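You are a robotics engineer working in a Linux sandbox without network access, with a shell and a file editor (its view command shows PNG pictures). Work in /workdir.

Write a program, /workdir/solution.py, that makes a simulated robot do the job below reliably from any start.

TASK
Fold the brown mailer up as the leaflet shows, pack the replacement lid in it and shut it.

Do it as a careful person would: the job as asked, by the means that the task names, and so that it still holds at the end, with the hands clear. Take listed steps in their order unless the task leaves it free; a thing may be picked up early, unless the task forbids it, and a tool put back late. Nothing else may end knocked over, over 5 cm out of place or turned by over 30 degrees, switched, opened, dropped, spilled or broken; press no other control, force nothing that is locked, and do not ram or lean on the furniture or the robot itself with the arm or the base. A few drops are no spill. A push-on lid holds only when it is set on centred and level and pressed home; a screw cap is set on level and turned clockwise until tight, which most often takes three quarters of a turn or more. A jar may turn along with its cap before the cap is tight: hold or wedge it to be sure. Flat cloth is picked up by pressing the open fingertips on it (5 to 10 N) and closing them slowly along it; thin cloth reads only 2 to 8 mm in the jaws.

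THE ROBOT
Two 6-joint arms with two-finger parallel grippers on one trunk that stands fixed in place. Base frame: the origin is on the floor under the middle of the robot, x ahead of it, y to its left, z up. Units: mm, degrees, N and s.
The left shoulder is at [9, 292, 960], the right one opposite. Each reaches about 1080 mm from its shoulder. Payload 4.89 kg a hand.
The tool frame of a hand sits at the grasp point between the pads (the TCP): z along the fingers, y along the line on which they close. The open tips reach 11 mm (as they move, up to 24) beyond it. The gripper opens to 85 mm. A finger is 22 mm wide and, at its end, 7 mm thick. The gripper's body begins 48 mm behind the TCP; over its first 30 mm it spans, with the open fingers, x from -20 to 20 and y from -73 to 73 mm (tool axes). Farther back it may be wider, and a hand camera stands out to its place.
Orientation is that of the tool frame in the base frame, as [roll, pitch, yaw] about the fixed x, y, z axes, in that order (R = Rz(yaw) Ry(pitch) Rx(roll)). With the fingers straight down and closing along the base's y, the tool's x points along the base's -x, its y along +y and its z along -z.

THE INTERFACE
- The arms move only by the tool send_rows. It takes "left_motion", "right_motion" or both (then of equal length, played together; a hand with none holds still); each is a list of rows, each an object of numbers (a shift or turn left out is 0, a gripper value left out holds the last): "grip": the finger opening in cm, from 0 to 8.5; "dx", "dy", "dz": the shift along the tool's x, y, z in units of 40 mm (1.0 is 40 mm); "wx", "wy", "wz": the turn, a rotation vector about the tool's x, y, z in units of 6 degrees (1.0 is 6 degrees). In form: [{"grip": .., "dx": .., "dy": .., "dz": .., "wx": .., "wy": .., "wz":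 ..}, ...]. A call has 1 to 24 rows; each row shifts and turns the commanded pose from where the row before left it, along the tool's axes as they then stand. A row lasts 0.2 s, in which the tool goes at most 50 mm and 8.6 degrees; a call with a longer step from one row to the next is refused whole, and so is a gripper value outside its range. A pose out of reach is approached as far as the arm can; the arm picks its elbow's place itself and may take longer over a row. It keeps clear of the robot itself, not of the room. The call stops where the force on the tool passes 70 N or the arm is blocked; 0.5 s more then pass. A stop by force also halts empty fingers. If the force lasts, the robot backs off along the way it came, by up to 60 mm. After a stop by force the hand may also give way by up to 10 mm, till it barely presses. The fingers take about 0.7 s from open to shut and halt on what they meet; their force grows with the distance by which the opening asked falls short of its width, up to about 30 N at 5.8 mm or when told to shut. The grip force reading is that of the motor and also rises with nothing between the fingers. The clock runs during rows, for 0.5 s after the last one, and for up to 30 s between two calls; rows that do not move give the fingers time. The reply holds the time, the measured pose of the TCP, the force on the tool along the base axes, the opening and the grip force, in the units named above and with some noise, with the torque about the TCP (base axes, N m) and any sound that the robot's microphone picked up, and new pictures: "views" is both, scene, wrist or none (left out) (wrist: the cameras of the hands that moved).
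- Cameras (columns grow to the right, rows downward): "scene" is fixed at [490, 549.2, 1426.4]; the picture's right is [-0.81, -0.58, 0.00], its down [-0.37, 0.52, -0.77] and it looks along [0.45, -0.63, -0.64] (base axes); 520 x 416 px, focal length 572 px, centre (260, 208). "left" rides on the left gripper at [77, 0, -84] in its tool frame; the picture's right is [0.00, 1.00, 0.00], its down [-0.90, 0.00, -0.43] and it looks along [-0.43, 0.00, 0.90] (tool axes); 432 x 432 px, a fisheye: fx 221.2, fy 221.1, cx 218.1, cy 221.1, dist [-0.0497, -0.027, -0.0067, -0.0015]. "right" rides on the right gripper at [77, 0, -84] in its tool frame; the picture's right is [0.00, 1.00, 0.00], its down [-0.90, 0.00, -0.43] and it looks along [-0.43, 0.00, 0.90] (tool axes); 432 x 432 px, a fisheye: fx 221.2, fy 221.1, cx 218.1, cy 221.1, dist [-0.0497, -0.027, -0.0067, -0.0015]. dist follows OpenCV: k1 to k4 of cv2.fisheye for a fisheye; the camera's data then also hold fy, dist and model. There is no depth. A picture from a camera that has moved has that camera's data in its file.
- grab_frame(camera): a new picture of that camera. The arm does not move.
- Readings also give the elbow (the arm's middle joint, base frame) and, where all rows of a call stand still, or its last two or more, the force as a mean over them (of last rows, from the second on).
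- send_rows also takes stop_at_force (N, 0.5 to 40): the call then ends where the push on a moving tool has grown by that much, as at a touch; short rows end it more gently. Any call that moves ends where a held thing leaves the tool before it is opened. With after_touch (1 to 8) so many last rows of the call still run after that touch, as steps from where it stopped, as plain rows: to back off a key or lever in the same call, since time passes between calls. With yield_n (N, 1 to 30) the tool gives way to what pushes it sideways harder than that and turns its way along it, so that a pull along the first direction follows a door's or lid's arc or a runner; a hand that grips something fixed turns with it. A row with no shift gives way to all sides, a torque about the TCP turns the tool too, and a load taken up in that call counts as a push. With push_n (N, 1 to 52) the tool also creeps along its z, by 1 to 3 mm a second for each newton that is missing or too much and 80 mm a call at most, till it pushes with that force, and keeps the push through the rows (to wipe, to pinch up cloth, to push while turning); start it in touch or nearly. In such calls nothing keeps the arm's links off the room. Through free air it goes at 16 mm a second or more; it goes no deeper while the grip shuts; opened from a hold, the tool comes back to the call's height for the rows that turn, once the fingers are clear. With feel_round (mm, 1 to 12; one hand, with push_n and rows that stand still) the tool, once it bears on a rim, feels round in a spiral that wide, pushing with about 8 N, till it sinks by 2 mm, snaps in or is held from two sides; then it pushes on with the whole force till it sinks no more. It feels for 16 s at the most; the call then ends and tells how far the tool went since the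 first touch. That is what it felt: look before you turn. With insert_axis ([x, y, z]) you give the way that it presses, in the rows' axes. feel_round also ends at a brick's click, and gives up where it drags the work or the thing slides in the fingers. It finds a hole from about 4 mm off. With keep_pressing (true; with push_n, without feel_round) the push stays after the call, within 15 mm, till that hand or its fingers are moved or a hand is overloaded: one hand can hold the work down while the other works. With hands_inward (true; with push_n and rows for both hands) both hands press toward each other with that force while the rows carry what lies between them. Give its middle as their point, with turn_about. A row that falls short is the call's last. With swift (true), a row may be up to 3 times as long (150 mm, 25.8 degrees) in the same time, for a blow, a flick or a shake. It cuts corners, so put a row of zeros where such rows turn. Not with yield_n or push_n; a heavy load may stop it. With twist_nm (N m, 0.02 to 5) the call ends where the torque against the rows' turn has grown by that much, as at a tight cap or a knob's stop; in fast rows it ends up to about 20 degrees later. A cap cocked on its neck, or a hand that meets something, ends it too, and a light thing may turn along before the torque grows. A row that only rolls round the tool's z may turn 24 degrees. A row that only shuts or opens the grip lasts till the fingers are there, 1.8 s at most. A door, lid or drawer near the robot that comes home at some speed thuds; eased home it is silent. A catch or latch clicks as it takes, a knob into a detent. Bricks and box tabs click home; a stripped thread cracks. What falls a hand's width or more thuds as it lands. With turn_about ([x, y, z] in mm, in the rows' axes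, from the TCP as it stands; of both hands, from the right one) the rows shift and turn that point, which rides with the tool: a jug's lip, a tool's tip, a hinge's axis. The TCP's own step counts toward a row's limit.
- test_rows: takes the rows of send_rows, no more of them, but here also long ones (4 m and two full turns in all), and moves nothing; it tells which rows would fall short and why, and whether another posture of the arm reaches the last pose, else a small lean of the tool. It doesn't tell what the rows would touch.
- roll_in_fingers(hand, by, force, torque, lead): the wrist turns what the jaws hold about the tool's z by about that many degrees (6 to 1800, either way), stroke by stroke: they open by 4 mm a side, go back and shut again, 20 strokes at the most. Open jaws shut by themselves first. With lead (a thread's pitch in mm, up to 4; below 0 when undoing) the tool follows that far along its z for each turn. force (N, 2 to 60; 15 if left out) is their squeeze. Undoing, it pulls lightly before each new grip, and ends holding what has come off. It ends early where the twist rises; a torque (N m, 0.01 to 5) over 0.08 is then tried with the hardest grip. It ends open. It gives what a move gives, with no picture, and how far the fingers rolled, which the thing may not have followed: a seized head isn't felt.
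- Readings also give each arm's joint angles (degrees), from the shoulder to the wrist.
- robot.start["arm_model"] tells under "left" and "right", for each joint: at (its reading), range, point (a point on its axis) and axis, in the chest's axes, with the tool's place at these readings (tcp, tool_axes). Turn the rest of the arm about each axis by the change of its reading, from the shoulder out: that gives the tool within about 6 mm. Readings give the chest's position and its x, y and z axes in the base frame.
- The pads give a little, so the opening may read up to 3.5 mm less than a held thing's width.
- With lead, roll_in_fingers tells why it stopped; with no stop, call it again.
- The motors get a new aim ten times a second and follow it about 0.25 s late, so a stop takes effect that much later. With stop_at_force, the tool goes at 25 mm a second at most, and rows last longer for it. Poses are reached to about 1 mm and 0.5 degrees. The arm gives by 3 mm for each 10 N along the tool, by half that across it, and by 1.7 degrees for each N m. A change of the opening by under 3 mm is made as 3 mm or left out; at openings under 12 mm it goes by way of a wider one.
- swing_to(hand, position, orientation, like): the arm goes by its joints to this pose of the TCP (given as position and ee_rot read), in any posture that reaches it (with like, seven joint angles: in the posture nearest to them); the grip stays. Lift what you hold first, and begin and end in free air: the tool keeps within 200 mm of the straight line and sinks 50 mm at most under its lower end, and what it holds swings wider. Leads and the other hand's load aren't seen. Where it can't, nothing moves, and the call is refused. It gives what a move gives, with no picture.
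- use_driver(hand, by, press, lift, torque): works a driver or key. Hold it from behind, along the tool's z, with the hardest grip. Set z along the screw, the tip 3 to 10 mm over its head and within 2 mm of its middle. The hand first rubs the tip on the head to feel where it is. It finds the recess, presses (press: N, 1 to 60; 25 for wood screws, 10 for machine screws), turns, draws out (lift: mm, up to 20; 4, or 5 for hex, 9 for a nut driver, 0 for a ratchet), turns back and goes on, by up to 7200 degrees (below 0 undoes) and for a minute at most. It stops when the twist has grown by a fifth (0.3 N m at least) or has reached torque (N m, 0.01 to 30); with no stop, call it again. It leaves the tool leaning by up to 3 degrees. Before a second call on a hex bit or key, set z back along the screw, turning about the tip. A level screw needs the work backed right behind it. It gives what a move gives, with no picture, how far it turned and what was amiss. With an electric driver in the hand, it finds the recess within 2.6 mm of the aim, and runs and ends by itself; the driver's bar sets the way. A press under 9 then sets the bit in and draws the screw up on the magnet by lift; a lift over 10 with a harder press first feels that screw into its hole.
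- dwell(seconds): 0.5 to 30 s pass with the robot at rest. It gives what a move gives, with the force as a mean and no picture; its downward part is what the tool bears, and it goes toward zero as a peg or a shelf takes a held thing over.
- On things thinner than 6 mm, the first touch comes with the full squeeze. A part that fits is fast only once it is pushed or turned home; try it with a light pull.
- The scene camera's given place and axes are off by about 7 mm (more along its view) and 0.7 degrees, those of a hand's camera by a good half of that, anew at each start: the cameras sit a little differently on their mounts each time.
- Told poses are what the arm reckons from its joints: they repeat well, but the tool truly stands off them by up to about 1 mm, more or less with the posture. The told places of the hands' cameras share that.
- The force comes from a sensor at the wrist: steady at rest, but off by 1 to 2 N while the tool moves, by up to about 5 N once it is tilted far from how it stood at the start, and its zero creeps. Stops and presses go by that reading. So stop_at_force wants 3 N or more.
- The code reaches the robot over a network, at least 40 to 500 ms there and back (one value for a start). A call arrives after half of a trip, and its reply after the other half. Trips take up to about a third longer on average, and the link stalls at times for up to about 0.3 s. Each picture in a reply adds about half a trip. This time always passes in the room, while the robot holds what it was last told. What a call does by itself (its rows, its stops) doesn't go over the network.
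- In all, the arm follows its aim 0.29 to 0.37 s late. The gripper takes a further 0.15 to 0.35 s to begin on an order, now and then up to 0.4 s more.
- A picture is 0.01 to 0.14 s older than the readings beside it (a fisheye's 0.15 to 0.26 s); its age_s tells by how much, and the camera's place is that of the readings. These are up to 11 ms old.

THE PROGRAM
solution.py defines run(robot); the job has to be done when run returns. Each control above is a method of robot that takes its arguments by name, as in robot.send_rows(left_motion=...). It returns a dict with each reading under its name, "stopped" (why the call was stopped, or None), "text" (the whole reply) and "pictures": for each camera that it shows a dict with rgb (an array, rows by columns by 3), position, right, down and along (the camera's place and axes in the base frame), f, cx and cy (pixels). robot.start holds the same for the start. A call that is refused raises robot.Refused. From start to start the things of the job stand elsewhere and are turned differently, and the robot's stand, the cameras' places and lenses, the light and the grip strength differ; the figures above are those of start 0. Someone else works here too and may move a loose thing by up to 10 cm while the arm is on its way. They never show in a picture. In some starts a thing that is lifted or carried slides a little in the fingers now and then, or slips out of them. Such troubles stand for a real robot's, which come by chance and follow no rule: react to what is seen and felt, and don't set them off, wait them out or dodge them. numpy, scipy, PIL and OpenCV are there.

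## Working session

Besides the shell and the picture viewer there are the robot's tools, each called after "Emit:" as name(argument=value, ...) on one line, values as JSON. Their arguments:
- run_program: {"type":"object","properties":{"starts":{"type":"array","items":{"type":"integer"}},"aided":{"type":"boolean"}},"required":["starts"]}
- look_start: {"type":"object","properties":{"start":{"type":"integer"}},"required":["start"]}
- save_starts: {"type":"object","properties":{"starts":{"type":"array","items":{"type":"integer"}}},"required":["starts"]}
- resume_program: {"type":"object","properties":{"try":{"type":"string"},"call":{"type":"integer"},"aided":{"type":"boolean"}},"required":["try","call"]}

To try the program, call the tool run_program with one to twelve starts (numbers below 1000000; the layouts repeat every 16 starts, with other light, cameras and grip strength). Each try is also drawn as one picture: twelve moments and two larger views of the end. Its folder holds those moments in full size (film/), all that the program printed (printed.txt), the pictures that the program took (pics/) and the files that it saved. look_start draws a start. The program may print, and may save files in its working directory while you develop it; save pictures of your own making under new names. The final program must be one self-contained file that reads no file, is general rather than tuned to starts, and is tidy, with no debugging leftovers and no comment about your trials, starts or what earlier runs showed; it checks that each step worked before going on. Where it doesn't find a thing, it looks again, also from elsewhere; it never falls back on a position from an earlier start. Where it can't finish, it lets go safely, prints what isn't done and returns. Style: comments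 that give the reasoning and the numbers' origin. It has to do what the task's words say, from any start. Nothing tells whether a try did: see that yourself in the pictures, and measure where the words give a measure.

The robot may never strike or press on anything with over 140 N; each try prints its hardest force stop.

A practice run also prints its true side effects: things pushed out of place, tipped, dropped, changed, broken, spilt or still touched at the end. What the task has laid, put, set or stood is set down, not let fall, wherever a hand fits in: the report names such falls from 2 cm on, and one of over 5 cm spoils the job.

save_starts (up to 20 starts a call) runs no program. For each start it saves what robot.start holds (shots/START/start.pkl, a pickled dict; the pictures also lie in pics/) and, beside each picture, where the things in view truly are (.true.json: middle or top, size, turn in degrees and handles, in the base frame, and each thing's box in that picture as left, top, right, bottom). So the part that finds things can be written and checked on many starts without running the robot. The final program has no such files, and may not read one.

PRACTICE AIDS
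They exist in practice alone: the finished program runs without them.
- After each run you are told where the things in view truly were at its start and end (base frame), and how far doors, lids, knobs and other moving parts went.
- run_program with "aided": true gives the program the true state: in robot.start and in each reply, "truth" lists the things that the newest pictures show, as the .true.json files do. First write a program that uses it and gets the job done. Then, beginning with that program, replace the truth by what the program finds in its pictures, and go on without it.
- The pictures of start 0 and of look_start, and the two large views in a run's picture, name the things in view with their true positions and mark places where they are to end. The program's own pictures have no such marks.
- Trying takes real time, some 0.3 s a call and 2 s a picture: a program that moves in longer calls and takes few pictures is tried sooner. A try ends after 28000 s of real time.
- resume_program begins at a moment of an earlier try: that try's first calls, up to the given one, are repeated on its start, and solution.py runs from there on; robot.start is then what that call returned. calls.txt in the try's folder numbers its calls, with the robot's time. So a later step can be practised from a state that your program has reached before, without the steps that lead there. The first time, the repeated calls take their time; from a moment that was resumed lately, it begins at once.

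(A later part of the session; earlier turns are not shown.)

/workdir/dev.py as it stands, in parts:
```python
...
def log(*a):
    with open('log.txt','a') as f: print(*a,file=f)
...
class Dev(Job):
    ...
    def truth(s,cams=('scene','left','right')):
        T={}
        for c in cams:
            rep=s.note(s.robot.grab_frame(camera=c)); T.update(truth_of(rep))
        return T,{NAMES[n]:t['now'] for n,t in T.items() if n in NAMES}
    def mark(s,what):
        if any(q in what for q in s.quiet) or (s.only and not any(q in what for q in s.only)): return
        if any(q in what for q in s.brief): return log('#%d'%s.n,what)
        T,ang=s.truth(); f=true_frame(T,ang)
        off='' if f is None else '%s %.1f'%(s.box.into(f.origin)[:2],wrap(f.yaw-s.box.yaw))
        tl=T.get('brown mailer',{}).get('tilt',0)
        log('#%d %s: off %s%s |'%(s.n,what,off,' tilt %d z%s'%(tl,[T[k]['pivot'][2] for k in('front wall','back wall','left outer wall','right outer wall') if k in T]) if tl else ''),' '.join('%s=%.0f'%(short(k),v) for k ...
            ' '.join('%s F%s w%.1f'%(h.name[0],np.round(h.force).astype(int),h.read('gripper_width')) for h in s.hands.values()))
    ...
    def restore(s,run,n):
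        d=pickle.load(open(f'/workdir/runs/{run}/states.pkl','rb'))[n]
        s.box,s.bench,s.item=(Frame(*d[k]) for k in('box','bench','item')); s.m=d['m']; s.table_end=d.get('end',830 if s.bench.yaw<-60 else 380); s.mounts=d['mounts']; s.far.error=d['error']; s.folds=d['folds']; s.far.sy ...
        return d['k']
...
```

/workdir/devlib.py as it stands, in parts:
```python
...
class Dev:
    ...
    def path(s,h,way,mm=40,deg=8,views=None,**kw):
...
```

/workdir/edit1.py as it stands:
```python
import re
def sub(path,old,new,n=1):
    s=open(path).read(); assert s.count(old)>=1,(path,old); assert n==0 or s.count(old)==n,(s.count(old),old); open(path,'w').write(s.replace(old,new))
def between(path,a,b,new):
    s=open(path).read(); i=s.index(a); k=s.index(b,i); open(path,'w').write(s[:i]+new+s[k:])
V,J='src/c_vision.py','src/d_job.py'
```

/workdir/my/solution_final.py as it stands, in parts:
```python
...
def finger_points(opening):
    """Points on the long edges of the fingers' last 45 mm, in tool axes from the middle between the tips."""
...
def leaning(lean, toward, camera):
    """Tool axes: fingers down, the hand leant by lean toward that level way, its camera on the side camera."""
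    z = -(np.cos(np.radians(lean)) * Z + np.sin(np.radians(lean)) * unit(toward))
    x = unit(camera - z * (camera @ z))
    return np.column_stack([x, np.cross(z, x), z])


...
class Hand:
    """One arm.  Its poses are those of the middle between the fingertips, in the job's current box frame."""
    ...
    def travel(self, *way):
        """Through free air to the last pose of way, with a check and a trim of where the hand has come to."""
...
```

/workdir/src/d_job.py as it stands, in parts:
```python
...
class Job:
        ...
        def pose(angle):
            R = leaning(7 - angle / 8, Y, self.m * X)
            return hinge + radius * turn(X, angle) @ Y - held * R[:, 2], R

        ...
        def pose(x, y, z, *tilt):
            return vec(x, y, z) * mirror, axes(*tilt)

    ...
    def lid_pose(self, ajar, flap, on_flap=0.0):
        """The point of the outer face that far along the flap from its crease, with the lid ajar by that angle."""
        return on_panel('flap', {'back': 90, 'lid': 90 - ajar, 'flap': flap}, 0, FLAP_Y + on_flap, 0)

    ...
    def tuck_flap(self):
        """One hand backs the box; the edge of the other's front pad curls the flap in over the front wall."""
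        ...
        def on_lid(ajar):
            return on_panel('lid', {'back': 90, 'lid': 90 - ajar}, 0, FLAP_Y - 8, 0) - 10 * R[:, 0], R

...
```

```bash
cd /workdir && for k in 240 241 242 243 244 246 247; do echo == $k; grep -E 'FAILED|trouble|TROUBLE|MOVED|STOP|packed' runs/081_start$k/log.txt | cut -c1-220; done; echo; tail -25 runs/081_start245/log.txt | cut -c1-260; cat runs/081_start245/printed.txt
```

```text
== 240
   packed [-0.9  1.6] -145
== 241
   MOVED replacement lid [732.0, -416.0, 756.0] [665.0, -355.0, 756.0]
   packed [-2.7 -5.6] 45
== 242
   packed [-4.  -0.5] 58
== 243
   packed [ 2.6 -5. ] -143
== 244
   packed [-0.5 -0.6] -123
== 246
   packed [-3.  12.8] -46
== 247
   packed [ 0.5 -8. ] 45

#293 DONE 1 raising the fr | m 0.89 0.89 0.73 0.73 | err [ 0.9 -1.3  0.1] | bench [7.9 0.8 1.4] | front=89(89) Lfe=-18(-18) Rfe=-18(-18)
#339 DONE 2 folding the fi | m 0.92 0.91 0.88 0.84 | err [ 1.  -1.3  0.1] | bench [8.1 1.2 1.4] | Rfe=91(90) Rbe=92(89) front=80(79) back=79(78)
#408 DONE 3 folding the ot | m 0.96 0.96 0.93 0.90 | err [ 0.6 -1.2  0.1] | bench [7.9 0.3 0.5] | Lfe=86(90) Lbe=93(88) front=88(87) back=90(90)
#452 DONE 4 raising a side | m 0.96 0.96 0.96 0.96 | err [ 1.  -1.5  0. ] | bench [8.1 1.3 0.3] | Lo=46(46)
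#491 DONE 5 raising a side | m 0.93 0.93 0.93 0.93 | err [ 0.9 -1.5  0.1] | bench [8.4 1.  0.6] | Ro=50(49)
   TEXT heard: click, click
#544 DONE 6 rolling a side | m 0.91 0.91 0.72 0.73 | err [ 1.5 -1.8  0. ] | bench [9.2 1.2 0.7] | Ro=90(90) Rt=95(88) Ri=85(91) front=88(88) back=89(89)
   TEXT heard: click, click
#603 DONE 7 rolling a side | m 0.88 0.89 0.79 0.70 | err [ 1.1 -2.2  0.1] | bench [ 9.7 -0.2  0.9] | Lo=89(90) Lt=95(93) Li=85(86) front=91(89) back=87(89)
#644 DONE 8 folding a wing | m 0.86 0.81 0.81 0.76 | err [ 1.2 -1.7  0.4] | bench [9.7 0.4 1.2] | Rw=96(95)
#688 DONE 9 folding a wing | m 0.84 0.79 0.77 0.75 | err [ 1.3 -1.2  0.4] | bench [10.   1.3  1.3] | Lw=102(96)
#731 DONE 10 folding the tu | m 0.89 0.90 0.81 0.74 | err [ 1.1 -0.5  0.2] | bench [ 9.6 36.   1.3] | lid=-4(-4) flap=52(54)
   item [-1.2  1.1 10. ] at [213.1 285.2]
#748 item gripped 58.9
#752 item carried True
#767 item in box [np.float32(1.0), np.float32(1.0)]
   packed [ 0.6 -3.5] 129
#781 DONE 11 packing the re | m 0.90 | err [ 1.1 -1.2  0.1] | bench [ 9.6 35.3  1.3] | 
#801 DONE 12 lowering the l | m 0.88 0.88 0.61 0.60 | err [ 1.  -0.9  0.2] | bench [ 9.8 39.4  1.1] | lid=43(44) flap=69(67)
#850 FAILED 13 tucking the fl | m 0.50 0.59 0.83 0.83 | err [ 0.8 -0.9  0.1] | bench [12.4 36.6  2.8] | lid=35(35) flap=72(71)
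#899 FAILED 13 tucking the fl | m 0.53 0.58 0.84 0.83 | err [ 0.8 -1.3  0.1] | bench [14.1 33.5  4.1] | lid=36(35) flap=74(73)
#950 FAILED 13 tucking the fl | m 0.54 0.57 0.83 0.83 | err [ 0.7 -1.5  0.1] | bench [16.8 30.4  5.5] | lid=36(35) flap=75(74)
TROUBLE it failed three times
   MOVED replacement lid [621.0, 385.0, 759.0] [620.0, 374.0, 759.0]
#953 trouble: off [-0.6  1.5] -0.0 | Li=86 Lo=90 Lt=93 Lw=96 Rw=94 back=90 flap=74 front=90 lid=35 | l F[1 0 0] w0.0 r F[0 1 0] w36.4
```

```bash
cd /workdir && cat > solution.py <<'EOF'
import sys; sys.path.insert(0,'/workdir')
from dev import *
def run(robot):
    j=Dev(robot); k=j.restore('081_start245',801)
    work=Hand.work
    def w2(s,way,*a,**kw):
        if len(way)==9 and s is j.far:
            for i,p in enumerate(way):
                work(s,[p],*a,**kw); j.mark('curl %d %s'%(i,s.true_tip-p[0]))
        else: work(s,way,*a,**kw)
    Hand.work=w2
    j.tuck_flap(); j.mark('end')
EOF
```

```text
(no output)
```

Emit:
resume_program(try="081_start245", call=801, aided=true)

```text
start 245: the program ran to its end; ended at 1568 s after 87 calls; force stops 0; side effects: none; picture: runs/082_start245/film.png
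truly, at the start (base frame, mm): brown mailer middle [488.0, 555.0, 741.0], turned -51.0 degrees; replacement lid middle [680.0, 354.0, 756.0], turned 130.0 degrees; brown mailer inside top [491.0, 557.0, 743.0], turned -51.0 degrees; brown mailer left outer wall middle [410.0, 649.0, 741.0], turned to -0.0 degrees (shut 90.0, open 0.0); brown mailer left wall top middle [390.0, 675.0, 741.0], turned to 0.0 degrees (shut 90.0, open 0.0); brown mailer left back ear middle [480.0, 697.0, 741.0], turned to 0.0 degrees (shut 90.0, open 0.0); brown mailer left inner wall middle [369.0, 699.0, 741.0], turned to 0.0 degrees (shut 90.0, open 0.0); brown mailer left front ear middle [350.0, 590.0, 741.0], turned to -0.0 degrees (shut 90.0, open 0.0); brown mailer back wall middle [554.0, 609.0, 741.0], turned to -0.0 degrees (shut 90.0, open 0.0); brown mailer left lid wing middle [554.0, 742.0, 741.0], turned to 0.0 degrees (shut 90.0, open 0.0); brown mailer front wall middle [422.0, 501.0, 741.0], turned to -0.0 degrees (shut 90.0, open 0.0); brown mailer lid middle [619.0, 662.0, 741.0], turned to -0.0 degrees (shut 90.0, open 0.0); brown mailer right back ear middle [625.0, 519.0, 741.0], turned to 0.0 degrees (shut 90.0, open 0.0); brown mailer tuck flap middle [681.0, 713.0, 741.0], turned to -0.0 degrees (shut 90.0, open 0.0); brown mailer right outer wall middle [565.0, 460.0, 741.0], turned to -0.0 degrees (shut 90.0, open 0.0); brown mailer right lid wing middle [685.0, 582.0, 741.0], turned to 0.0 degrees (shut 90.0, open 0.0)
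truly, at the end (base frame, mm): brown mailer left wall top middle [555.0, 449.0, 799.0], turned to 93.0 degrees (shut 90.0, open 0.0); brown mailer left outer wall middle [553.0, 451.0, 771.0], turned to 89.5 degrees (shut 90.0, open 0.0); brown mailer left lid wing middle [563.0, 442.0, 776.0], turned to 96.0 degrees (shut 90.0, open 0.0); brown mailer lid middle [621.0, 387.0, 797.0], turned to 91.5 degrees (shut 90.0, open 0.0); brown mailer back wall middle [659.0, 427.0, 771.0], turned to 90.9 degrees (shut 90.0, open 0.0); leaflet middle [778.0, 915.0, 873.0], turned -26.0 degrees; brown mailer front wall middle [581.0, 346.0, 770.0], turned to 89.4 degrees (shut 90.0, open 0.0)
truly, parts that move: brown mailer left outer wall turns from 90 (shut) to 0 (open) degrees: -0 at the start, -0 to 90.4 on the way, 89.5 at the end; brown mailer left wall top turns from 90 (shut) to 0 (open) degrees: 0 at the start, 0 to 99.6 on the way, 93 at the end; brown mailer left back ear turns from 90 (shut) to 0 (open) degrees: 0 at the start, -49.1 to 149.4 on the way, 89.5 at the end; brown mailer left inner wall turns from 90 (shut) to 0 (open) degrees: 0 at the start, 0 to 98.8 on the way, 86.3 at the end; brown mailer left front ear turns from 90 (shut) to 0 (open) degrees: -0 at the start, -38.5 to 150.8 on the way, 89.5 at the end; brown mailer back wall turns from 90 (shut) to 0 (open) degrees: -0 at the start, -0 to 152.1 on the way, 90.9 at the end; brown mailer left lid wing turns from 90 (shut) to 0 (open) degrees: 0 at the start, 0 to 161.3 on the way, 96 at the end; brown mailer front wall turns from 90 (shut) to 0 (open) degrees: -0 at the start, -0 to 149.4 on the way, 89.4 at the end
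```

```bash
cd /workdir && ./lastlog 260 | sed -E 's/(L|R)(be|fe|i|o|t)=[-0-9]+ //g'
```

```text
/workdir/runs/082_start245/
#808 backed: off [-1.2 -1.8] -0.1 | Lw=96 Rw=95 back=91 flap=67 front=90 lid=44 | l F[ 0 -1  1] w0.0 r F[-1  1  0] w40.4
#817 curl 0 [0.2 0.  0.4]: off [-1.2 -1.5] -0.1 | Lw=96 Rw=95 back=91 flap=67 front=90 lid=47 | l F[ 0 -1  0] w0.0 r F[-1  2  1] w36.4
#821 curl 1 [ 0.1 -0.3 -0.1]: off [-1.  -0.4] 0.0 | Lw=96 Rw=95 back=91 flap=72 front=90 lid=54 | l F[ 0 -1  0] w0.0 r F[-1  1  2] w36.4
#825 curl 2 [-0.3 -0.8  0.3]: off [-1.  -0.4] 0.0 | Lw=96 back=91 flap=79 front=90 lid=58 | l F[0 0 0] w0.0 r F[-1  1  1] w36.4
#829 curl 3 [ 0.1 -0.8  0.4]: off [-0.9 -0.3] 0.2 | Lw=96 back=91 flap=89 front=90 lid=59 | l F[0 0 1] w0.0 r F[-1  0  2] w36.4
#833 curl 4 [-0.2 -0.8  0.2]: off [-1.2 -0.2] 0.0 | Lw=96 back=91 flap=101 front=90 lid=59 | l F[0 1 0] w0.0 r F[-1 -2  2] w36.4
#837 curl 5 [-0.2 -1.1  0.2]: off [-1.3 -0.1] 0.0 | Lw=96 Rw=94 back=91 flap=114 front=90 lid=57 | l F[0 2 0] w0.0 r F[-1 -2  2] w36.4
#841 curl 6 [-0.3 -1.5  0.7]: off [-1.1  0. ] 0.1 | Lw=96 Rw=94 back=91 flap=121 front=90 lid=56 | l F[0 2 0] w0.0 r F[-1 -2  2] w36.4
#845 curl 7 [-0.3 -1.2  0.2]: off [-1.2  0. ] 0.1 | Lw=96 Rw=94 back=91 flap=121 front=90 lid=62 | l F[0 2 0] w0.0 r F[-1 -1  2] w36.9
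#849 curl 8 [ 0.1 -1.2  0.2]: off [-1.  -0.2] 0.1 | Lw=96 Rw=94 back=91 flap=116 front=90 lid=64 | l F[0 1 0] w0.0 r F[-2 -1  1] w36.4
#854 tucked: off [-1.  -1.2] -0.0 | Lw=96 Rw=94 back=91 flap=104 front=90 lid=62 | l F[ 0 -1  1] w0.0 r F[-1  1  0] w36.4
#858 nearly shut: off [-1.  -1.6] 0.1 | Lw=96 back=91 flap=95 front=89 lid=84 | l F[ 0 -1  1] w0.0 r F[-1  2  2] w36.4
#862 touch [-0.1  0.5 -3.7]: off [-1.  -1.6] 0.1 | Lw=96 back=91 flap=88 front=89 lid=91 | l F[ 0 -1  0] w0.0 r F[-1  2  2] w36.4
#870 pressed [-0.2  0.7 -4. ]: off [-1.  -1.5] 0.0 | Lw=96 back=91 flap=88 front=89 lid=92 | l F[ 0 -1  1] w0.0 r F[-1  1  9] w36.9
#874 released: off [-1.  -1.5] 0.0 | Lw=96 back=91 flap=88 front=89 lid=92 | l F[ 0 -1  1] w0.0 r F[-1  2  0] w36.4
#888 end: off [-1.  -1.5] -0.0 | Lw=96 back=91 flap=88 front=89 lid=92 | l F[0 0 0] w0.0 r F[0 1 0] w36.4
```

```bash
cd /workdir && cat > solution.py <<'EOF'
import sys; sys.path.insert(0,'/workdir')
from dev import *
def run(robot):
    j=Dev(robot); k=j.restore('081_start245',801); j.only=('curl','tucked','nearly','touch')
    work=Hand.work
    def w2(s,way,*a,**kw):
        work(s,way,*a,**kw)
        if len(way)==9 and s is j.far: j.mark('curl %s'%(s.true_tip-way[-1][0]))
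    Hand.work=w2
    j.tuck_flap()
EOF
```

```text
(no output)
```

Emit:
resume_program(try="081_start245", call=801, aided=true)

```text
start 245: the program ran to its end; ended at 1558 s after 42 calls; force stops 0; side effects: none; picture: runs/083_start245/film.png
truly, at the start (base frame, mm): brown mailer middle [488.0, 555.0, 741.0], turned -51.0 degrees; replacement lid middle [680.0, 354.0, 756.0], turned 130.0 degrees; brown mailer inside top [491.0, 557.0, 743.0], turned -51.0 degrees; brown mailer left outer wall middle [410.0, 649.0, 741.0], turned to -0.0 degrees (shut 90.0, open 0.0); brown mailer left wall top middle [390.0, 675.0, 741.0], turned to 0.0 degrees (shut 90.0, open 0.0); brown mailer left back ear middle [480.0, 697.0, 741.0], turned to 0.0 degrees (shut 90.0, open 0.0); brown mailer left inner wall middle [369.0, 699.0, 741.0], turned to 0.0 degrees (shut 90.0, open 0.0); brown mailer left front ear middle [350.0, 590.0, 741.0], turned to -0.0 degrees (shut 90.0, open 0.0); brown mailer back wall middle [554.0, 609.0, 741.0], turned to -0.0 degrees (shut 90.0, open 0.0); brown mailer left lid wing middle [554.0, 742.0, 741.0], turned to 0.0 degrees (shut 90.0, open 0.0); brown mailer front wall middle [422.0, 501.0, 741.0], turned to -0.0 degrees (shut 90.0, open 0.0); brown mailer lid middle [619.0, 662.0, 741.0], turned to -0.0 degrees (shut 90.0, open 0.0); brown mailer right back ear middle [625.0, 519.0, 741.0], turned to 0.0 degrees (shut 90.0, open 0.0); brown mailer tuck flap middle [681.0, 713.0, 741.0], turned to -0.0 degrees (shut 90.0, open 0.0); brown mailer right outer wall middle [565.0, 460.0, 741.0], turned to -0.0 degrees (shut 90.0, open 0.0); brown mailer right lid wing middle [685.0, 582.0, 741.0], turned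 to 0.0 degrees (shut 90.0, open 0.0)
truly, at the end (base frame, mm): brown mailer middle [620.0, 387.0, 741.0], turned -44.0 degrees; brown mailer left wall top middle [555.0, 450.0, 799.0], turned to 93.0 degrees (shut 90.0, open 0.0); brown mailer left back ear middle [577.0, 472.0, 769.0], turned to 89.5 degrees (shut 90.0, open 0.0); brown mailer left outer wall middle [553.0, 452.0, 771.0], turned to 89.5 degrees (shut 90.0, open 0.0); brown mailer left lid wing middle [563.0, 443.0, 776.0], turned to 96.0 degrees (shut 90.0, open 0.0); brown mailer left inner wall middle [558.0, 447.0, 771.0], turned to 86.3 degrees (shut 90.0, open 0.0); brown mailer lid middle [621.0, 388.0, 797.0], turned to 91.4 degrees (shut 90.0, open 0.0); brown mailer back wall middle [659.0, 427.0, 771.0], turned to 91.0 degrees (shut 90.0, open 0.0); leaflet middle [778.0, 915.0, 873.0], turned -26.0 degrees; brown mailer front wall middle [581.0, 346.0, 770.0], turned to 89.4 degrees (shut 90.0, open 0.0)
truly, parts that move: brown mailer left outer wall turns from 90 (shut) to 0 (open) degrees: -0 at the start, -0 to 89.5 on the way, 89.5 at the end; brown mailer left wall top turns from 90 (shut) to 0 (open) degrees: 0 at the start, 0 to 93 on the way, 93 at the end; brown mailer left back ear turns from 90 (shut) to 0 (open) degrees: 0 at the start, 0 to 89.5 on the way, 89.5 at the end; brown mailer left inner wall turns from 90 (shut) to 0 (open) degrees: 0 at the start, 0 to 86.3 on the way, 86.3 at the end; brown mailer left front ear turns from 90 (shut) to 0 (open) degrees: -0 at the start, -0 to -0 on the way, -0 at the end; brown mailer back wall turns from 90 (shut) to 0 (open) degrees: -0 at the start, -0 to 91.3 on the way, 91 at the end; brown mailer left lid wing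 turns from 90 (shut) to 0 (open) degrees: 0 at the start, 0 to 96 on the way, 96 at the end; brown mailer front wall turns from 90 (shut) to 0 (open) degrees: -0 at the start, -0 to 89.7 on the way, 89.4 at the end
```

```bash
cd /workdir && ./lastlog 260 | sed -E 's/(L|R)(be|fe|i|o|t)=[-0-9]+ //g'; ls runs/083_start245/pics
```

```text
/workdir/runs/083_start245/
#817 curl [ 0.4 -0.7  0.7]: off [-1.3 -0. ] 0.0 | Lw=96 Rw=94 back=91 flap=117 front=90 lid=65 | l F[0 2 0] w0.0 r F[ 0 -1  2] w36.9
#822 tucked: off [-1.3 -0.8] -0.1 | Lw=96 Rw=94 back=91 flap=104 front=90 lid=64 | l F[ 0 -1  0] w0.0 r F[-1  1  0] w36.4
#826 nearly shut: off [-1.1 -1.1] -0.1 | Lw=96 back=91 flap=95 front=89 lid=84 | l F[ 0 -1  0] w0.0 r F[-1  1  2] w36.4
#830 touch [ 0.1  0.4 -3.5]: off [-1.1 -1.1] -0.1 | Lw=96 back=91 flap=88 front=89 lid=91 | l F[ 0 -1  0] w0.0 r F[-1  2  2] w36.4
880_scene.json
880_scene.png
881_left.json
881_left.png
882_right.json
882_right.png
885_scene.json
885_scene.png
886_left.json
886_left.png
887_right.json
887_right.png
889_scene.json
889_scene.png
890_left.json
890_left.png
891_right.json
891_right.png
893_scene.json
893_scene.png
894_left.json
894_left.png
895_right.json
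895_right.png
```

```bash
cd /workdir && sed -n 800,851p runs/081_start245/calls.txt | tr '\n' ';' | sed 's/ s send_rows//g'; echo; echo; tail -43 runs/083_start245/calls.txt | tr '\n' ';' | sed 's/ s send_rows//g'; echo; ls runs/081_start245/film; ls runs/081_start245/pics | tail -40 | grep png | tr '\n' ' '
```

```text
800 1490.9;801 1492.0;802 1496.0;803 1497.1;804 1498.2;805 1499.2;806 1502.1;807 1503.2;808 1505.0;809 1506.1;810 1507.2;811 1508.2;812 1513.7;813 1517.4;814 1519.8;815 1521.9;816 1525.2;817 1527.6;818 1528.5;819 1529.4;820 1530.2;821 1531.1;822 1540.7 s dwell;823 1542.3;824 1544.8;825 1547.7;826 1548.7;827 1549.8;828 1552.1;829 1553.1;830 1554.2;831 1555.3;832 1558.1;833 1559.2;834 1560.3;835 1561.3;836 1564.2;837 1565.3;838 1566.3 s dwell;839 1566.4 s grab_frame;840 1568.7;841 1569.7 s dwell;842 1569.8 s grab_frame;843 1573.1;844 1574.2;845 1575.2;846 1576.3 s dwell;847 1576.3 s grab_frame;848 1583.2;849 1584.3;850 1585.4;851 1589.2;

801 1492.0;802 1496.0;803 1497.1;804 1498.2;805 1499.2;806 1502.1;807 1503.2;808 1504.2;809 1505.3;810 1507.2;811 1508.2;812 1509.3;813 1514.8;814 1518.6;815 1518.7 s grab_frame;816 1518.8 s grab_frame;817 1518.9 s grab_frame;818 1521.4;819 1523.4;820 1523.5 s grab_frame;821 1523.6 s grab_frame;822 1523.7 s grab_frame;823 1527.0;824 1527.0 s grab_frame;825 1527.1 s grab_frame;826 1527.2 s grab_frame;827 1529.6;828 1529.7 s grab_frame;829 1529.8 s grab_frame;830 1529.9 s grab_frame;831 1530.8;832 1531.6;833 1532.5;834 1542.1 s dwell;835 1543.7;836 1546.2;837 1549.0;838 1550.1;839 1552.4;840 1555.2;841 1556.3;842 1557.4;843 1558.4;
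00_0s.png
01_53s.png
02_114s.png
03_183s.png
04_277s.png
05_436s.png
06_665s.png
07_825s.png
08_1020s.png
09_1258s.png
10_1594s.png
11_1774s.png
781_left.png 787_left.png 792_scene.png 793_left.png 794_right.png 801_left.png 805_left.png 821_left.png 825_left.png 831_left.png 838_left.png 856_left.png 859_left.png 901_left.png 904_left.png 909_left.png 950_left.png 954_left.png 960_left.png 999_left.png 
```

```bash
cd /workdir && cat > solution.py <<'EOF'
import sys; sys.path.insert(0,'/workdir')
from dev import *
def run(robot):
    j=Dev(robot); k=j.restore('081_start245',801); j.mark('at'); log([ (h.true_tip) for h in j.hands.values()])
EOF
```

```text
(no output)
```

Emit:
resume_program(try="081_start245", call=813, aided=true)

```text
start 245: the program ran to its end; ended at 1518 s after 3 calls; force stops 0; side effects: post box flap is still touched; post box back is still touched; picture: runs/084_start245/film.png
truly, at the start (base frame, mm): brown mailer middle [488.0, 555.0, 741.0], turned -51.0 degrees; replacement lid middle [680.0, 354.0, 756.0], turned 130.0 degrees; brown mailer inside top [491.0, 557.0, 743.0], turned -51.0 degrees; brown mailer left outer wall middle [410.0, 649.0, 741.0], turned to -0.0 degrees (shut 90.0, open 0.0); brown mailer left wall top middle [390.0, 675.0, 741.0], turned to 0.0 degrees (shut 90.0, open 0.0); brown mailer left back ear middle [480.0, 697.0, 741.0], turned to 0.0 degrees (shut 90.0, open 0.0); brown mailer left inner wall middle [369.0, 699.0, 741.0], turned to 0.0 degrees (shut 90.0, open 0.0); brown mailer left front ear middle [350.0, 590.0, 741.0], turned to -0.0 degrees (shut 90.0, open 0.0); brown mailer back wall middle [554.0, 609.0, 741.0], turned to -0.0 degrees (shut 90.0, open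 0.0); brown mailer left lid wing middle [554.0, 742.0, 741.0], turned to 0.0 degrees (shut 90.0, open 0.0); brown mailer front wall middle [422.0, 501.0, 741.0], turned to -0.0 degrees (shut 90.0, open 0.0); brown mailer lid middle [619.0, 662.0, 741.0], turned to -0.0 degrees (shut 90.0, open 0.0); brown mailer right back ear middle [625.0, 519.0, 741.0], turned to 0.0 degrees (shut 90.0, open 0.0); brown mailer tuck flap middle [681.0, 713.0, 741.0], turned to -0.0 degrees (shut 90.0, open 0.0); brown mailer right outer wall middle [565.0, 460.0, 741.0], turned to -0.0 degrees (shut 90.0, open 0.0); brown mailer right lid wing middle [685.0, 582.0, 741.0], turned to 0.0 degrees (shut 90.0, open 0.0)
truly, at the end (base frame, mm): brown mailer middle [621.0, 387.0, 741.0], turned -44.0 degrees; replacement lid middle [620.0, 384.0, 759.0], turned 85.0 degrees; brown mailer tuck flap middle [592.0, 357.0, 824.0], turned to 117.8 degrees (shut 90.0, open 0.0); brown mailer back wall middle [660.0, 428.0, 771.0], turned to 91.0 degrees (shut 90.0, open 0.0); brown mailer front wall middle [582.0, 347.0, 770.0], turned to 89.7 degrees (shut 90.0, open 0.0); brown mailer lid middle [626.0, 392.0, 824.0], turned to 62.0 degrees (shut 90.0, open 0.0); brown mailer right lid wing middle [676.0, 329.0, 806.0], turned to 94.6 degrees (shut 90.0, open 0.0); brown mailer left lid wing middle [561.0, 440.0, 806.0], turned to 96.0 degrees (shut 90.0, open 0.0); brown mailer right wall top middle [686.0, 325.0, 800.0], turned to 87.9 degrees (shut 90.0, open 0.0); brown mailer right inner wall middle [683.0, 327.0, 771.0], turned to 91.3 degrees (shut 90.0, open 0.0); brown mailer left back ear middle [578.0, 472.0, 769.0], turned to 89.5 degrees (shut 90.0, open 0.0); brown mailer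 left wall top middle [556.0, 450.0, 799.0], turned to 93.0 degrees (shut 90.0, open 0.0); brown mailer right outer wall middle [689.0, 323.0, 771.0], turned to 89.5 degrees (shut 90.0, open 0.0); brown mailer left inner wall middle [559.0, 447.0, 771.0], turned to 86.2 degrees (shut 90.0, open 0.0); brown mailer left outer wall middle [554.0, 452.0, 771.0], turned to 89.5 degrees (shut 90.0, open 0.0)
truly, parts that move: brown mailer left outer wall turns from 90 (shut) to 0 (open) degrees: -0 at the start, -0 to 89.5 on the way, 89.5 at the end; brown mailer left wall top turns from 90 (shut) to 0 (open) degrees: 0 at the start, 0 to 93 on the way, 93 at the end; brown mailer left back ear turns from 90 (shut) to 0 (open) degrees: 0 at the start, 0 to 89.5 on the way, 89.5 at the end; brown mailer left inner wall turns from 90 (shut) to 0 (open) degrees: 0 at the start, 0 to 86.2 on the way, 86.2 at the end; brown mailer left front ear turns from 90 (shut) to 0 (open) degrees: -0 at the start, -0 to -0 on the way, -0 at the end; brown mailer back wall turns from 90 (shut) to 0 (open) degrees: -0 at the start, -0 to 91.3 on the way, 91 at the end; brown mailer left lid wing turns from 90 (shut) to 0 (open) degrees: 0 at the start, 0 to 96 on the way, 96 at the end; brown mailer front wall turns from 90 (shut) to 0 (open) degrees: -0 at the start, -0 to 89.7 on the way, 89.7 at the end
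```

```bash
cd /workdir && ./lastlog 260 | sed -E 's/(L|R)(be|fe|i|o|t)=[-0-9]+ //g'
```

```text
/workdir/runs/084_start245/
#804 at: off [-0.8 -0.4] -0.1 | Lw=96 Rw=95 back=91 flap=118 front=90 lid=62 | l F[0 1 0] w0.0 r F[-1 -1  2] w36.9
[array([12.8, 67.7, 39.2]), array([ -0.3, -54.7,  65.1])]
```

```bash
cd /workdir && cat > e.py <<'EOF'
from edit1 import *
between(J,"            front.work([pose(*p) for p in ((42, 64)","        front.work([on_lid(32)], 8)","""            front.work([pose(*p) for p in ((42, 64), (35, 70), (32, 77), (31, 86), (32, 97), (34, 109), (34, 114))], 3)
            # Its edge passes the wall's top at 28 degrees ajar.  Only friction draws it down from there, and that
            # holds best as the flap is let out toward the wall again.
            front.work([pose(*p) for p in ((28, 111), (24, 105), (20, 98))], 2)
            self.mark('curled')
            front.work([(front.tip + vec(0, -12, 0), R), (front.tip + vec(0, -12, 66), R)], 8)
""")
EOF
python3 e.py && cat > solution.py <<'EOF'
import sys; sys.path.insert(0,'/workdir')
from dev import *
def run(robot):
    j=Dev(robot); k=j.restore('081_start245',801); j.only=('curl','tucked','touch')
    j.tuck_flap()
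EOF
```

```text
(no output)
```

Emit:
resume_program(try="081_start245", call=801, aided=true)

```text
start 245: the program ran to its end; ended at 1558 s after 37 calls; force stops 0; side effects: none; picture: runs/085_start245/film.png
truly, at the start (base frame, mm): brown mailer middle [488.0, 555.0, 741.0], turned -51.0 degrees; replacement lid middle [680.0, 354.0, 756.0], turned 130.0 degrees; brown mailer inside top [491.0, 557.0, 743.0], turned -51.0 degrees; brown mailer left outer wall middle [410.0, 649.0, 741.0], turned to -0.0 degrees (shut 90.0, open 0.0); brown mailer left wall top middle [390.0, 675.0, 741.0], turned to 0.0 degrees (shut 90.0, open 0.0); brown mailer left back ear middle [480.0, 697.0, 741.0], turned to 0.0 degrees (shut 90.0, open 0.0); brown mailer left inner wall middle [369.0, 699.0, 741.0], turned to 0.0 degrees (shut 90.0, open 0.0); brown mailer left front ear middle [350.0, 590.0, 741.0], turned to -0.0 degrees (shut 90.0, open 0.0); brown mailer back wall middle [554.0, 609.0, 741.0], turned to -0.0 degrees (shut 90.0, open 0.0); brown mailer left lid wing middle [554.0, 742.0, 741.0], turned to 0.0 degrees (shut 90.0, open 0.0); brown mailer front wall middle [422.0, 501.0, 741.0], turned to -0.0 degrees (shut 90.0, open 0.0); brown mailer lid middle [619.0, 662.0, 741.0], turned to -0.0 degrees (shut 90.0, open 0.0); brown mailer right back ear middle [625.0, 519.0, 741.0], turned to 0.0 degrees (shut 90.0, open 0.0); brown mailer tuck flap middle [681.0, 713.0, 741.0], turned to -0.0 degrees (shut 90.0, open 0.0); brown mailer right outer wall middle [565.0, 460.0, 741.0], turned to -0.0 degrees (shut 90.0, open 0.0); brown mailer right lid wing middle [685.0, 582.0, 741.0], turned to 0.0 degrees (shut 90.0, open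 0.0)
truly, at the end (base frame, mm): brown mailer middle [621.0, 386.0, 741.0], turned -44.0 degrees; brown mailer left wall top middle [556.0, 449.0, 799.0], turned to 93.0 degrees (shut 90.0, open 0.0); brown mailer left back ear middle [577.0, 471.0, 769.0], turned to 89.5 degrees (shut 90.0, open 0.0); brown mailer left outer wall middle [553.0, 451.0, 771.0], turned to 89.5 degrees (shut 90.0, open 0.0); brown mailer left lid wing middle [564.0, 442.0, 776.0], turned to 96.0 degrees (shut 90.0, open 0.0); brown mailer left inner wall middle [558.0, 446.0, 771.0], turned to 86.3 degrees (shut 90.0, open 0.0); brown mailer lid middle [621.0, 387.0, 797.0], turned to 91.5 degrees (shut 90.0, open 0.0); brown mailer back wall middle [659.0, 427.0, 771.0], turned to 90.9 degrees (shut 90.0, open 0.0); leaflet middle [778.0, 915.0, 873.0], turned -26.0 degrees; brown mailer front wall middle [581.0, 345.0, 770.0], turned to 89.4 degrees (shut 90.0, open 0.0)
truly, parts that move: brown mailer left outer wall turns from 90 (shut) to 0 (open) degrees: -0 at the start, -0 to 89.5 on the way, 89.5 at the end; brown mailer left wall top turns from 90 (shut) to 0 (open) degrees: 0 at the start, 0 to 93 on the way, 93 at the end; brown mailer left back ear turns from 90 (shut) to 0 (open) degrees: 0 at the start, 0 to 89.5 on the way, 89.5 at the end; brown mailer left inner wall turns from 90 (shut) to 0 (open) degrees: 0 at the start, 0 to 86.3 on the way, 86.3 at the end; brown mailer left front ear turns from 90 (shut) to 0 (open) degrees: -0 at the start, -0 to -0 on the way, -0 at the end; brown mailer back wall turns from 90 (shut) to 0 (open) degrees: -0 at the start, -0 to 91.3 on the way, 90.9 at the end; brown mailer left lid wing turns from 90 (shut) to 0 (open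) degrees: 0 at the start, 0 to 96 on the way, 96 at the end; brown mailer front wall turns from 90 (shut) to 0 (open) degrees: -0 at the start, -0 to 89.7 on the way, 89.4 at the end
```

```bash
cd /workdir && ./lastlog 260 | sed -E 's/(L|R)(be|fe|i|o|t)=[-0-9]+ //g'; sed -i 's/    j.tuck_flap()/    j.far.error=j.far.error+j.box.axes@vec(0,-3.5,2); j.far.sync(); j.tuck_flap()/' solution.py
```

```text
/workdir/runs/085_start245/
#817 curled: off [-0.7 -0.2] 0.1 | Lw=96 Rw=94 back=91 flap=103 front=90 lid=70 | l F[0 1 1] w0.0 r F[-1  1  1] w36.4
#822 tucked: off [-0.7 -0.9] 0.1 | Lw=96 back=91 flap=103 front=90 lid=70 | l F[ 0 -1  1] w0.0 r F[-1  2  1] w36.4
#827 touch [ 0.7  1.1 -3.7]: off [-0.5 -1.5] -0.1 | Lw=96 back=91 flap=88 front=89 lid=92 | l F[ 0 -1  1] w0.0 r F[-1  2  2] w36.4
```

Emit:
resume_program(try="081_start245", call=801, aided=true)

```text
start 245: the program ran to its end; ended at 1564 s after 43 calls; force stops 0; side effects: none; picture: runs/086_start245/film.png
truly, at the start (base frame, mm): brown mailer middle [488.0, 555.0, 741.0], turned -51.0 degrees; replacement lid middle [680.0, 354.0, 756.0], turned 130.0 degrees; brown mailer inside top [491.0, 557.0, 743.0], turned -51.0 degrees; brown mailer left outer wall middle [410.0, 649.0, 741.0], turned to -0.0 degrees (shut 90.0, open 0.0); brown mailer left wall top middle [390.0, 675.0, 741.0], turned to 0.0 degrees (shut 90.0, open 0.0); brown mailer left back ear middle [480.0, 697.0, 741.0], turned to 0.0 degrees (shut 90.0, open 0.0); brown mailer left inner wall middle [369.0, 699.0, 741.0], turned to 0.0 degrees (shut 90.0, open 0.0); brown mailer left front ear middle [350.0, 590.0, 741.0], turned to -0.0 degrees (shut 90.0, open 0.0); brown mailer back wall middle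 [554.0, 609.0, 741.0], turned to -0.0 degrees (shut 90.0, open 0.0); brown mailer left lid wing middle [554.0, 742.0, 741.0], turned to 0.0 degrees (shut 90.0, open 0.0); brown mailer front wall middle [422.0, 501.0, 741.0], turned to -0.0 degrees (shut 90.0, open 0.0); brown mailer lid middle [619.0, 662.0, 741.0], turned to -0.0 degrees (shut 90.0, open 0.0); brown mailer right back ear middle [625.0, 519.0, 741.0], turned to 0.0 degrees (shut 90.0, open 0.0); brown mailer tuck flap middle [681.0, 713.0, 741.0], turned to -0.0 degrees (shut 90.0, open 0.0); brown mailer right outer wall middle [565.0, 460.0, 741.0], turned to -0.0 degrees (shut 90.0, open 0.0); brown mailer right lid wing middle [685.0, 582.0, 741.0], turned to 0.0 degrees (shut 90.0, open 0.0)
truly, at the end (base frame, mm): brown mailer middle [621.0, 386.0, 741.0], turned -43.0 degrees; replacement lid middle [619.0, 382.0, 759.0], turned 86.0 degrees; brown mailer left lid wing middle [566.0, 445.0, 833.0], turned to 96.0 degrees (shut 90.0, open 0.0); brown mailer left wall top middle [554.0, 447.0, 799.0], turned to 93.0 degrees (shut 90.0, open 0.0); brown mailer left back ear middle [576.0, 470.0, 769.0], turned to 89.5 degrees (shut 90.0, open 0.0); brown mailer left outer wall middle [552.0, 449.0, 771.0], turned to 89.5 degrees (shut 90.0, open 0.0); brown mailer lid middle [637.0, 403.0, 844.0], turned to 35.3 degrees (shut 90.0, open 0.0); brown mailer left inner wall middle [557.0, 444.0, 771.0], turned to 86.3 degrees (shut 90.0, open 0.0); brown mailer tuck flap middle [599.0, 362.0, 882.0], turned to 70.6 degrees (shut 90.0, open 0.0); brown mailer back wall middle [659.0, 427.0, 771.0], turned to 90.3 degrees (shut 90.0, open 0.0); leaflet middle [778.0, 915.0, 873.0], turned -26.0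 degrees; brown mailer front wall middle [582.0, 344.0, 770.0], turned to 89.9 degrees (shut 90.0, open 0.0); brown mailer right lid wing middle [684.0, 336.0, 833.0], turned to 94.5 degrees (shut 90.0, open 0.0)
truly, parts that move: brown mailer left outer wall turns from 90 (shut) to 0 (open) degrees: -0 at the start, -0 to 89.5 on the way, 89.5 at the end; brown mailer left wall top turns from 90 (shut) to 0 (open) degrees: 0 at the start, 0 to 93 on the way, 93 at the end; brown mailer left back ear turns from 90 (shut) to 0 (open) degrees: 0 at the start, 0 to 89.5 on the way, 89.5 at the end; brown mailer left inner wall turns from 90 (shut) to 0 (open) degrees: 0 at the start, 0 to 86.3 on the way, 86.3 at the end; brown mailer left front ear turns from 90 (shut) to 0 (open) degrees: -0 at the start, -0 to -0 on the way, -0 at the end; brown mailer back wall turns from 90 (shut) to 0 (open) degrees: -0 at the start, -0 to 91.3 on the way, 90.3 at the end; brown mailer left lid wing turns from 90 (shut) to 0 (open) degrees: 0 at the start, 0 to 96 on the way, 96 at the end; brown mailer front wall turns from 90 (shut) to 0 (open) degrees: -0 at the start, -0 to 89.9 on the way, 89.9 at the end
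```

```bash
cd /workdir && ./lastlog 260 | sed -E 's/(L|R)(be|fe|i|o|t)=[-0-9]+ //g'; sed -i 's/vec(0,-3.5,2)/vec(0,3,-2)/' solution.py
```

```text
/workdir/runs/086_start245/
#819 curled: off [-1.3 -0.1] 0.1 | Lw=96 Rw=94 back=91 flap=99 front=90 lid=62 | l F[0 1 0] w0.0 r F[0 0 2] w36.9
#824 tucked: off [-1.5  0.4] -0.1 tilt 1 z[744.0, 741.0, 743.0, 743.0] | Lw=96 Rw=94 back=91 flap=132 front=90 lid=36 | l F[ 1  4 -1] w0.0 r F[-1 -3  5] w36.9
#829 touch [-1.3  0.3 -8.6]: off [-1.6 -1.3] 0.1 | Lw=96 Rw=94 back=90 flap=110 front=90 lid=41 | l F[0 0 1] w0.0 r F[-1  0  1] w36.4
```

Emit:
resume_program(try="081_start245", call=801, aided=true)

```text
start 245: the program ran to its end; ended at 1562 s after 41 calls; force stops 0; side effects: none; picture: runs/087_start245/film.png
truly, at the start (base frame, mm): brown mailer middle [488.0, 555.0, 741.0], turned -51.0 degrees; replacement lid middle [680.0, 354.0, 756.0], turned 130.0 degrees; brown mailer inside top [491.0, 557.0, 743.0], turned -51.0 degrees; brown mailer left outer wall middle [410.0, 649.0, 741.0], turned to -0.0 degrees (shut 90.0, open 0.0); brown mailer left wall top middle [390.0, 675.0, 741.0], turned to 0.0 degrees (shut 90.0, open 0.0); brown mailer left back ear middle [480.0, 697.0, 741.0], turned to 0.0 degrees (shut 90.0, open 0.0); brown mailer left inner wall middle [369.0, 699.0, 741.0], turned to 0.0 degrees (shut 90.0, open 0.0); brown mailer left front ear middle [350.0, 590.0, 741.0], turned to -0.0 degrees (shut 90.0, open 0.0); brown mailer back wall middle [554.0, 609.0, 741.0], turned to -0.0 degrees (shut 90.0, open 0.0); brown mailer left lid wing middle [554.0, 742.0, 741.0], turned to 0.0 degrees (shut 90.0, open 0.0); brown mailer front wall middle [422.0,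 501.0, 741.0], turned to -0.0 degrees (shut 90.0, open 0.0); brown mailer lid middle [619.0, 662.0, 741.0], turned to -0.0 degrees (shut 90.0, open 0.0); brown mailer right back ear middle [625.0, 519.0, 741.0], turned to 0.0 degrees (shut 90.0, open 0.0); brown mailer tuck flap middle [681.0, 713.0, 741.0], turned to -0.0 degrees (shut 90.0, open 0.0); brown mailer right outer wall middle [565.0, 460.0, 741.0], turned to -0.0 degrees (shut 90.0, open 0.0); brown mailer right lid wing middle [685.0, 582.0, 741.0], turned to 0.0 degrees (shut 90.0, open 0.0)
truly, at the end (base frame, mm): brown mailer middle [620.0, 387.0, 741.0], turned -44.0 degrees; brown mailer left wall top middle [555.0, 450.0, 799.0], turned to 93.0 degrees (shut 90.0, open 0.0); brown mailer left back ear middle [577.0, 472.0, 769.0], turned to 89.5 degrees (shut 90.0, open 0.0); brown mailer left outer wall middle [553.0, 452.0, 771.0], turned to 89.5 degrees (shut 90.0, open 0.0); brown mailer left lid wing middle [563.0, 443.0, 776.0], turned to 96.0 degrees (shut 90.0, open 0.0); brown mailer left inner wall middle [558.0, 447.0, 771.0], turned to 86.3 degrees (shut 90.0, open 0.0); brown mailer lid middle [621.0, 387.0, 797.0], turned to 91.4 degrees (shut 90.0, open 0.0); brown mailer back wall middle [659.0, 427.0, 771.0], turned to 91.0 degrees (shut 90.0, open 0.0); leaflet middle [778.0, 915.0, 873.0], turned -26.0 degrees; brown mailer front wall middle [581.0, 346.0, 770.0], turned to 89.4 degrees (shut 90.0, open 0.0)
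truly, parts that move: brown mailer left outer wall turns from 90 (shut) to 0 (open) degrees: -0 at the start, -0 to 89.5 on the way, 89.5 at the end; brown mailer left wall top turns from 90 (shut) to 0 (open) degrees: 0 at the start, 0 to 93 on the way, 93 at the end; brown mailer left back ear turns from 90 (shut) to 0 (open) degrees: 0 at the start, 0 to 89.5 on the way, 89.5 at the end; brown mailer left inner wall turns from 90 (shut) to 0 (open) degrees: 0 at the start, 0 to 86.3 on the way, 86.3 at the end; brown mailer left front ear turns from 90 (shut) to 0 (open) degrees: -0 at the start, -0 to -0 on the way, -0 at the end; brown mailer back wall turns from 90 (shut) to 0 (open) degrees: -0 at the start, -0 to 91.3 on the way, 91 at the end; brown mailer left lid wing turns from 90 (shut) to 0 (open) degrees: 0 at the start, 0 to 96 on the way, 96 at the end; brown mailer front wall turns from 90 (shut) to 0 (open) degrees: -0 at the start, -0 to 90.8 on the way, 89.4 at the end
```

```bash
cd /workdir && ./lastlog 260 | sed -E 's/(L|R)(be|fe|i|o|t)=[-0-9]+ //g'
```

```text
/workdir/runs/087_start245/
#814 curled: off [-1.5 -0. ] -0.1 | Lw=96 Rw=94 back=91 flap=108 front=91 lid=65 | l F[0 1 0] w0.0 r F[-1  0  3] w36.9
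#819 tucked: off [-1.4 -0.7] -0.2 | Lw=96 Rw=94 back=91 flap=104 front=90 lid=63 | l F[ 0 -1  0] w0.0 r F[-1  2  0] w36.4
#824 touch [-0.4 -0.2 -1.6]: off [-1.1 -1.2] -0.2 | Lw=96 back=91 flap=88 front=89 lid=91 | l F[ 0 -1  0] w0.0 r F[-1  2  2] w36.4
```

```bash
cd /workdir && cat > my/curl_exp.py <<'EOF'
from dev import *
def experiment(j,paths,offs):
    m,back,front=j.m,j.near,j.far
    R = leaning(18, vec(m * 0.82, 0.57, 0), m * X)
    points = finger_points(0) @ R.T
    stop = vec(0, BACK_Y - 1, 46) - min(points[points[:, 2] < 14], key=lambda p: p[1])
    back.travel((stop + vec(m * 30, 30, 160), R), (stop + 20 * Y + 20 * Z, R), (stop + 8 * Y, R), (stop, R))
    R = leaning(25, -Y, -Y)
    front.travel((vec(-m * 150, -110, 190), R, 36))
    first=j.lid_pose(52,55,35)+10*R[:,0]
    front.travel((first + vec(-m * 90, -20, 10), R), (first,R))
    for name,(L,path) in paths.items():
        out=[]
        for off in offs:
            pose=lambda a,f:(j.lid_pose(a,f,L)+10*R[:,0]+vec(0,*off),R)
            front.travel(pose(52,55))
            front.work([pose(*p) for p in path],2.5)
            T,ang=j.truth(('right',)); 
            if 'lid' not in ang or 'flap' not in ang: T,ang=j.truth()
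            out.append('%.0f/%.0f'%(ang.get('lid',0),ang.get('flap',0)))
            front.work([pose(*p) for p in ((26,108),(34,112),(38,114),(38,100),(38,86),(40,70),(52,55))],4)
        T,ang=j.truth(); log(name,' '.join('%8s'%o for o in out),'| rest %.0f/%.0f'%(ang['lid'],ang['flap']))
EOF
cat > solution.py <<'EOF'
import sys; sys.path[:0]=['/workdir','/workdir/my']
from curl_exp import *
def run(robot):
    j=Dev(robot); k=j.restore('081_start245',801)
    A=[(42,64),(35,70),(32,77)]
    experiment(j,dict(
     P1=(35,A+[(30,86),(30,97),(30,107),(27,111),(24,109),(20,101)]),
     P3=(39,A+[(30,86),(30,97),(30,107),(27,111),(24,109),(22,102)]),
     P4=(30,A+[(30,86),(30,97),(30,107),(27,111),(22,107),(17,98)]),
     P0=(35,A+[(31,86),(32,97),(34,109),(34,114),(28,111),(24,105),(20,98)]),
     P2=(35,A+[(30,86),(30,97),(30,107),(26,113),(22,111),(19,101)]),
     ),[(y,0) for y in (-5,-3.5,-2,0,2,4)])
EOF
```

```text
(no output)
```

Emit:
resume_program(try="081_start245", call=801, aided=true)

```text
start 245: the program ran to its end; ended at 2130 s after 268 calls; force stops 0; side effects: none; picture: runs/088_start245/film.png
truly, at the start (base frame, mm): brown mailer middle [488.0, 555.0, 741.0], turned -51.0 degrees; replacement lid middle [680.0, 354.0, 756.0], turned 130.0 degrees; brown mailer inside top [491.0, 557.0, 743.0], turned -51.0 degrees; brown mailer left outer wall middle [410.0, 649.0, 741.0], turned to -0.0 degrees (shut 90.0, open 0.0); brown mailer left wall top middle [390.0, 675.0, 741.0], turned to 0.0 degrees (shut 90.0, open 0.0); brown mailer left back ear middle [480.0, 697.0, 741.0], turned to 0.0 degrees (shut 90.0, open 0.0); brown mailer left inner wall middle [369.0, 699.0, 741.0], turned to 0.0 degrees (shut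 90.0, open 0.0); brown mailer left front ear middle [350.0, 590.0, 741.0], turned to -0.0 degrees (shut 90.0, open 0.0); brown mailer back wall middle [554.0, 609.0, 741.0], turned to -0.0 degrees (shut 90.0, open 0.0); brown mailer left lid wing middle [554.0, 742.0, 741.0], turned to 0.0 degrees (shut 90.0, open 0.0); brown mailer front wall middle [422.0, 501.0, 741.0], turned to -0.0 degrees (shut 90.0, open 0.0); brown mailer lid middle [619.0, 662.0, 741.0], turned to -0.0 degrees (shut 90.0, open 0.0); brown mailer right back ear middle [625.0, 519.0, 741.0], turned to 0.0 degrees (shut 90.0, open 0.0); brown mailer tuck flap middle [681.0, 713.0, 741.0], turned to -0.0 degrees (shut 90.0, open 0.0); brown mailer right outer wall middle [565.0, 460.0, 741.0], turned to -0.0 degrees (shut 90.0, open 0.0); brown mailer right lid wing middle [685.0, 582.0, 741.0], turned to 0.0 degrees (shut 90.0, open 0.0)
truly, at the end (base frame, mm): brown mailer middle [619.0, 389.0, 741.0], turned -44.0 degrees; replacement lid middle [614.0, 383.0, 759.0], turned 86.0 degrees; brown mailer inside top [622.0, 392.0, 743.0], turned -44.0 degrees; brown mailer back wall middle [657.0, 430.0, 771.0], turned to 90.7 degrees (shut 90.0, open 0.0); brown mailer tuck flap middle [590.0, 359.0, 870.0], turned to 72.1 degrees (shut 90.0, open 0.0); brown mailer lid middle [632.0, 402.0, 840.0], turned to 41.5 degrees (shut 90.0, open 0.0); brown mailer right lid wing middle [679.0, 335.0, 827.0], turned to 94.2 degrees (shut 90.0, open 0.0); brown mailer right wall top middle [684.0, 327.0, 800.0], turned to 87.9 degrees (shut 90.0, open 0.0); brown mailer right inner wall middle [681.0, 329.0, 771.0], turned to 91.4 degrees (shut 90.0, open 0.0); brown mailer right outer wall middle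 [687.0, 324.0, 771.0], turned to 89.5 degrees (shut 90.0, open 0.0); brown mailer left back ear middle [575.0, 474.0, 769.0], turned to 89.5 degrees (shut 90.0, open 0.0); brown mailer left lid wing middle [563.0, 446.0, 827.0], turned to 95.6 degrees (shut 90.0, open 0.0); brown mailer left wall top middle [553.0, 451.0, 799.0], turned to 92.8 degrees (shut 90.0, open 0.0); brown mailer left inner wall middle [556.0, 448.0, 771.0], turned to 86.5 degrees (shut 90.0, open 0.0); brown mailer left outer wall middle [551.0, 453.0, 771.0], turned to 89.5 degrees (shut 90.0, open 0.0); brown mailer front wall middle [580.0, 348.0, 770.0], turned to 89.9 degrees (shut 90.0, open 0.0)
truly, parts that move: brown mailer left outer wall turns from 90 (shut) to 0 (open) degrees: -0 at the start, -0 to 89.5 on the way, 89.5 at the end; brown mailer left wall top turns from 90 (shut) to 0 (open) degrees: 0 at the start, 0 to 93 on the way, 92.8 at the end; brown mailer left back ear turns from 90 (shut) to 0 (open) degrees: 0 at the start, 0 to 89.5 on the way, 89.5 at the end; brown mailer left inner wall turns from 90 (shut) to 0 (open) degrees: 0 at the start, 0 to 86.5 on the way, 86.5 at the end; brown mailer left front ear turns from 90 (shut) to 0 (open) degrees: -0 at the start, -0 to -0 on the way, -0 at the end; brown mailer back wall turns from 90 (shut) to 0 (open) degrees: -0 at the start, -0 to 91.3 on the way, 90.7 at the end; brown mailer left lid wing turns from 90 (shut) to 0 (open) degrees: 0 at the start, 0 to 96 on the way, 95.6 at the end; brown mailer front wall turns from 90 (shut) to 0 (open) degrees: -0 at the start, -0 to 90.1 on the way, 89.9 at the end
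```

```bash
cd /workdir && ./lastlog 260
```

```text
/workdir/runs/088_start245/
P1   65/104   67/104   69/103   70/105   67/110   64/112 | rest 41/70
P3   62/104   64/104   65/104   66/107   65/110   66/112 | rest 43/71
P4   62/100   66/104   68/103   69/104   67/108   64/111 | rest 39/71
P0    62/98   64/104   66/104   66/104   67/105   63/109 | rest 42/72
P2   63/104   64/104   65/105   64/107   64/112   63/112 | rest 42/72
```

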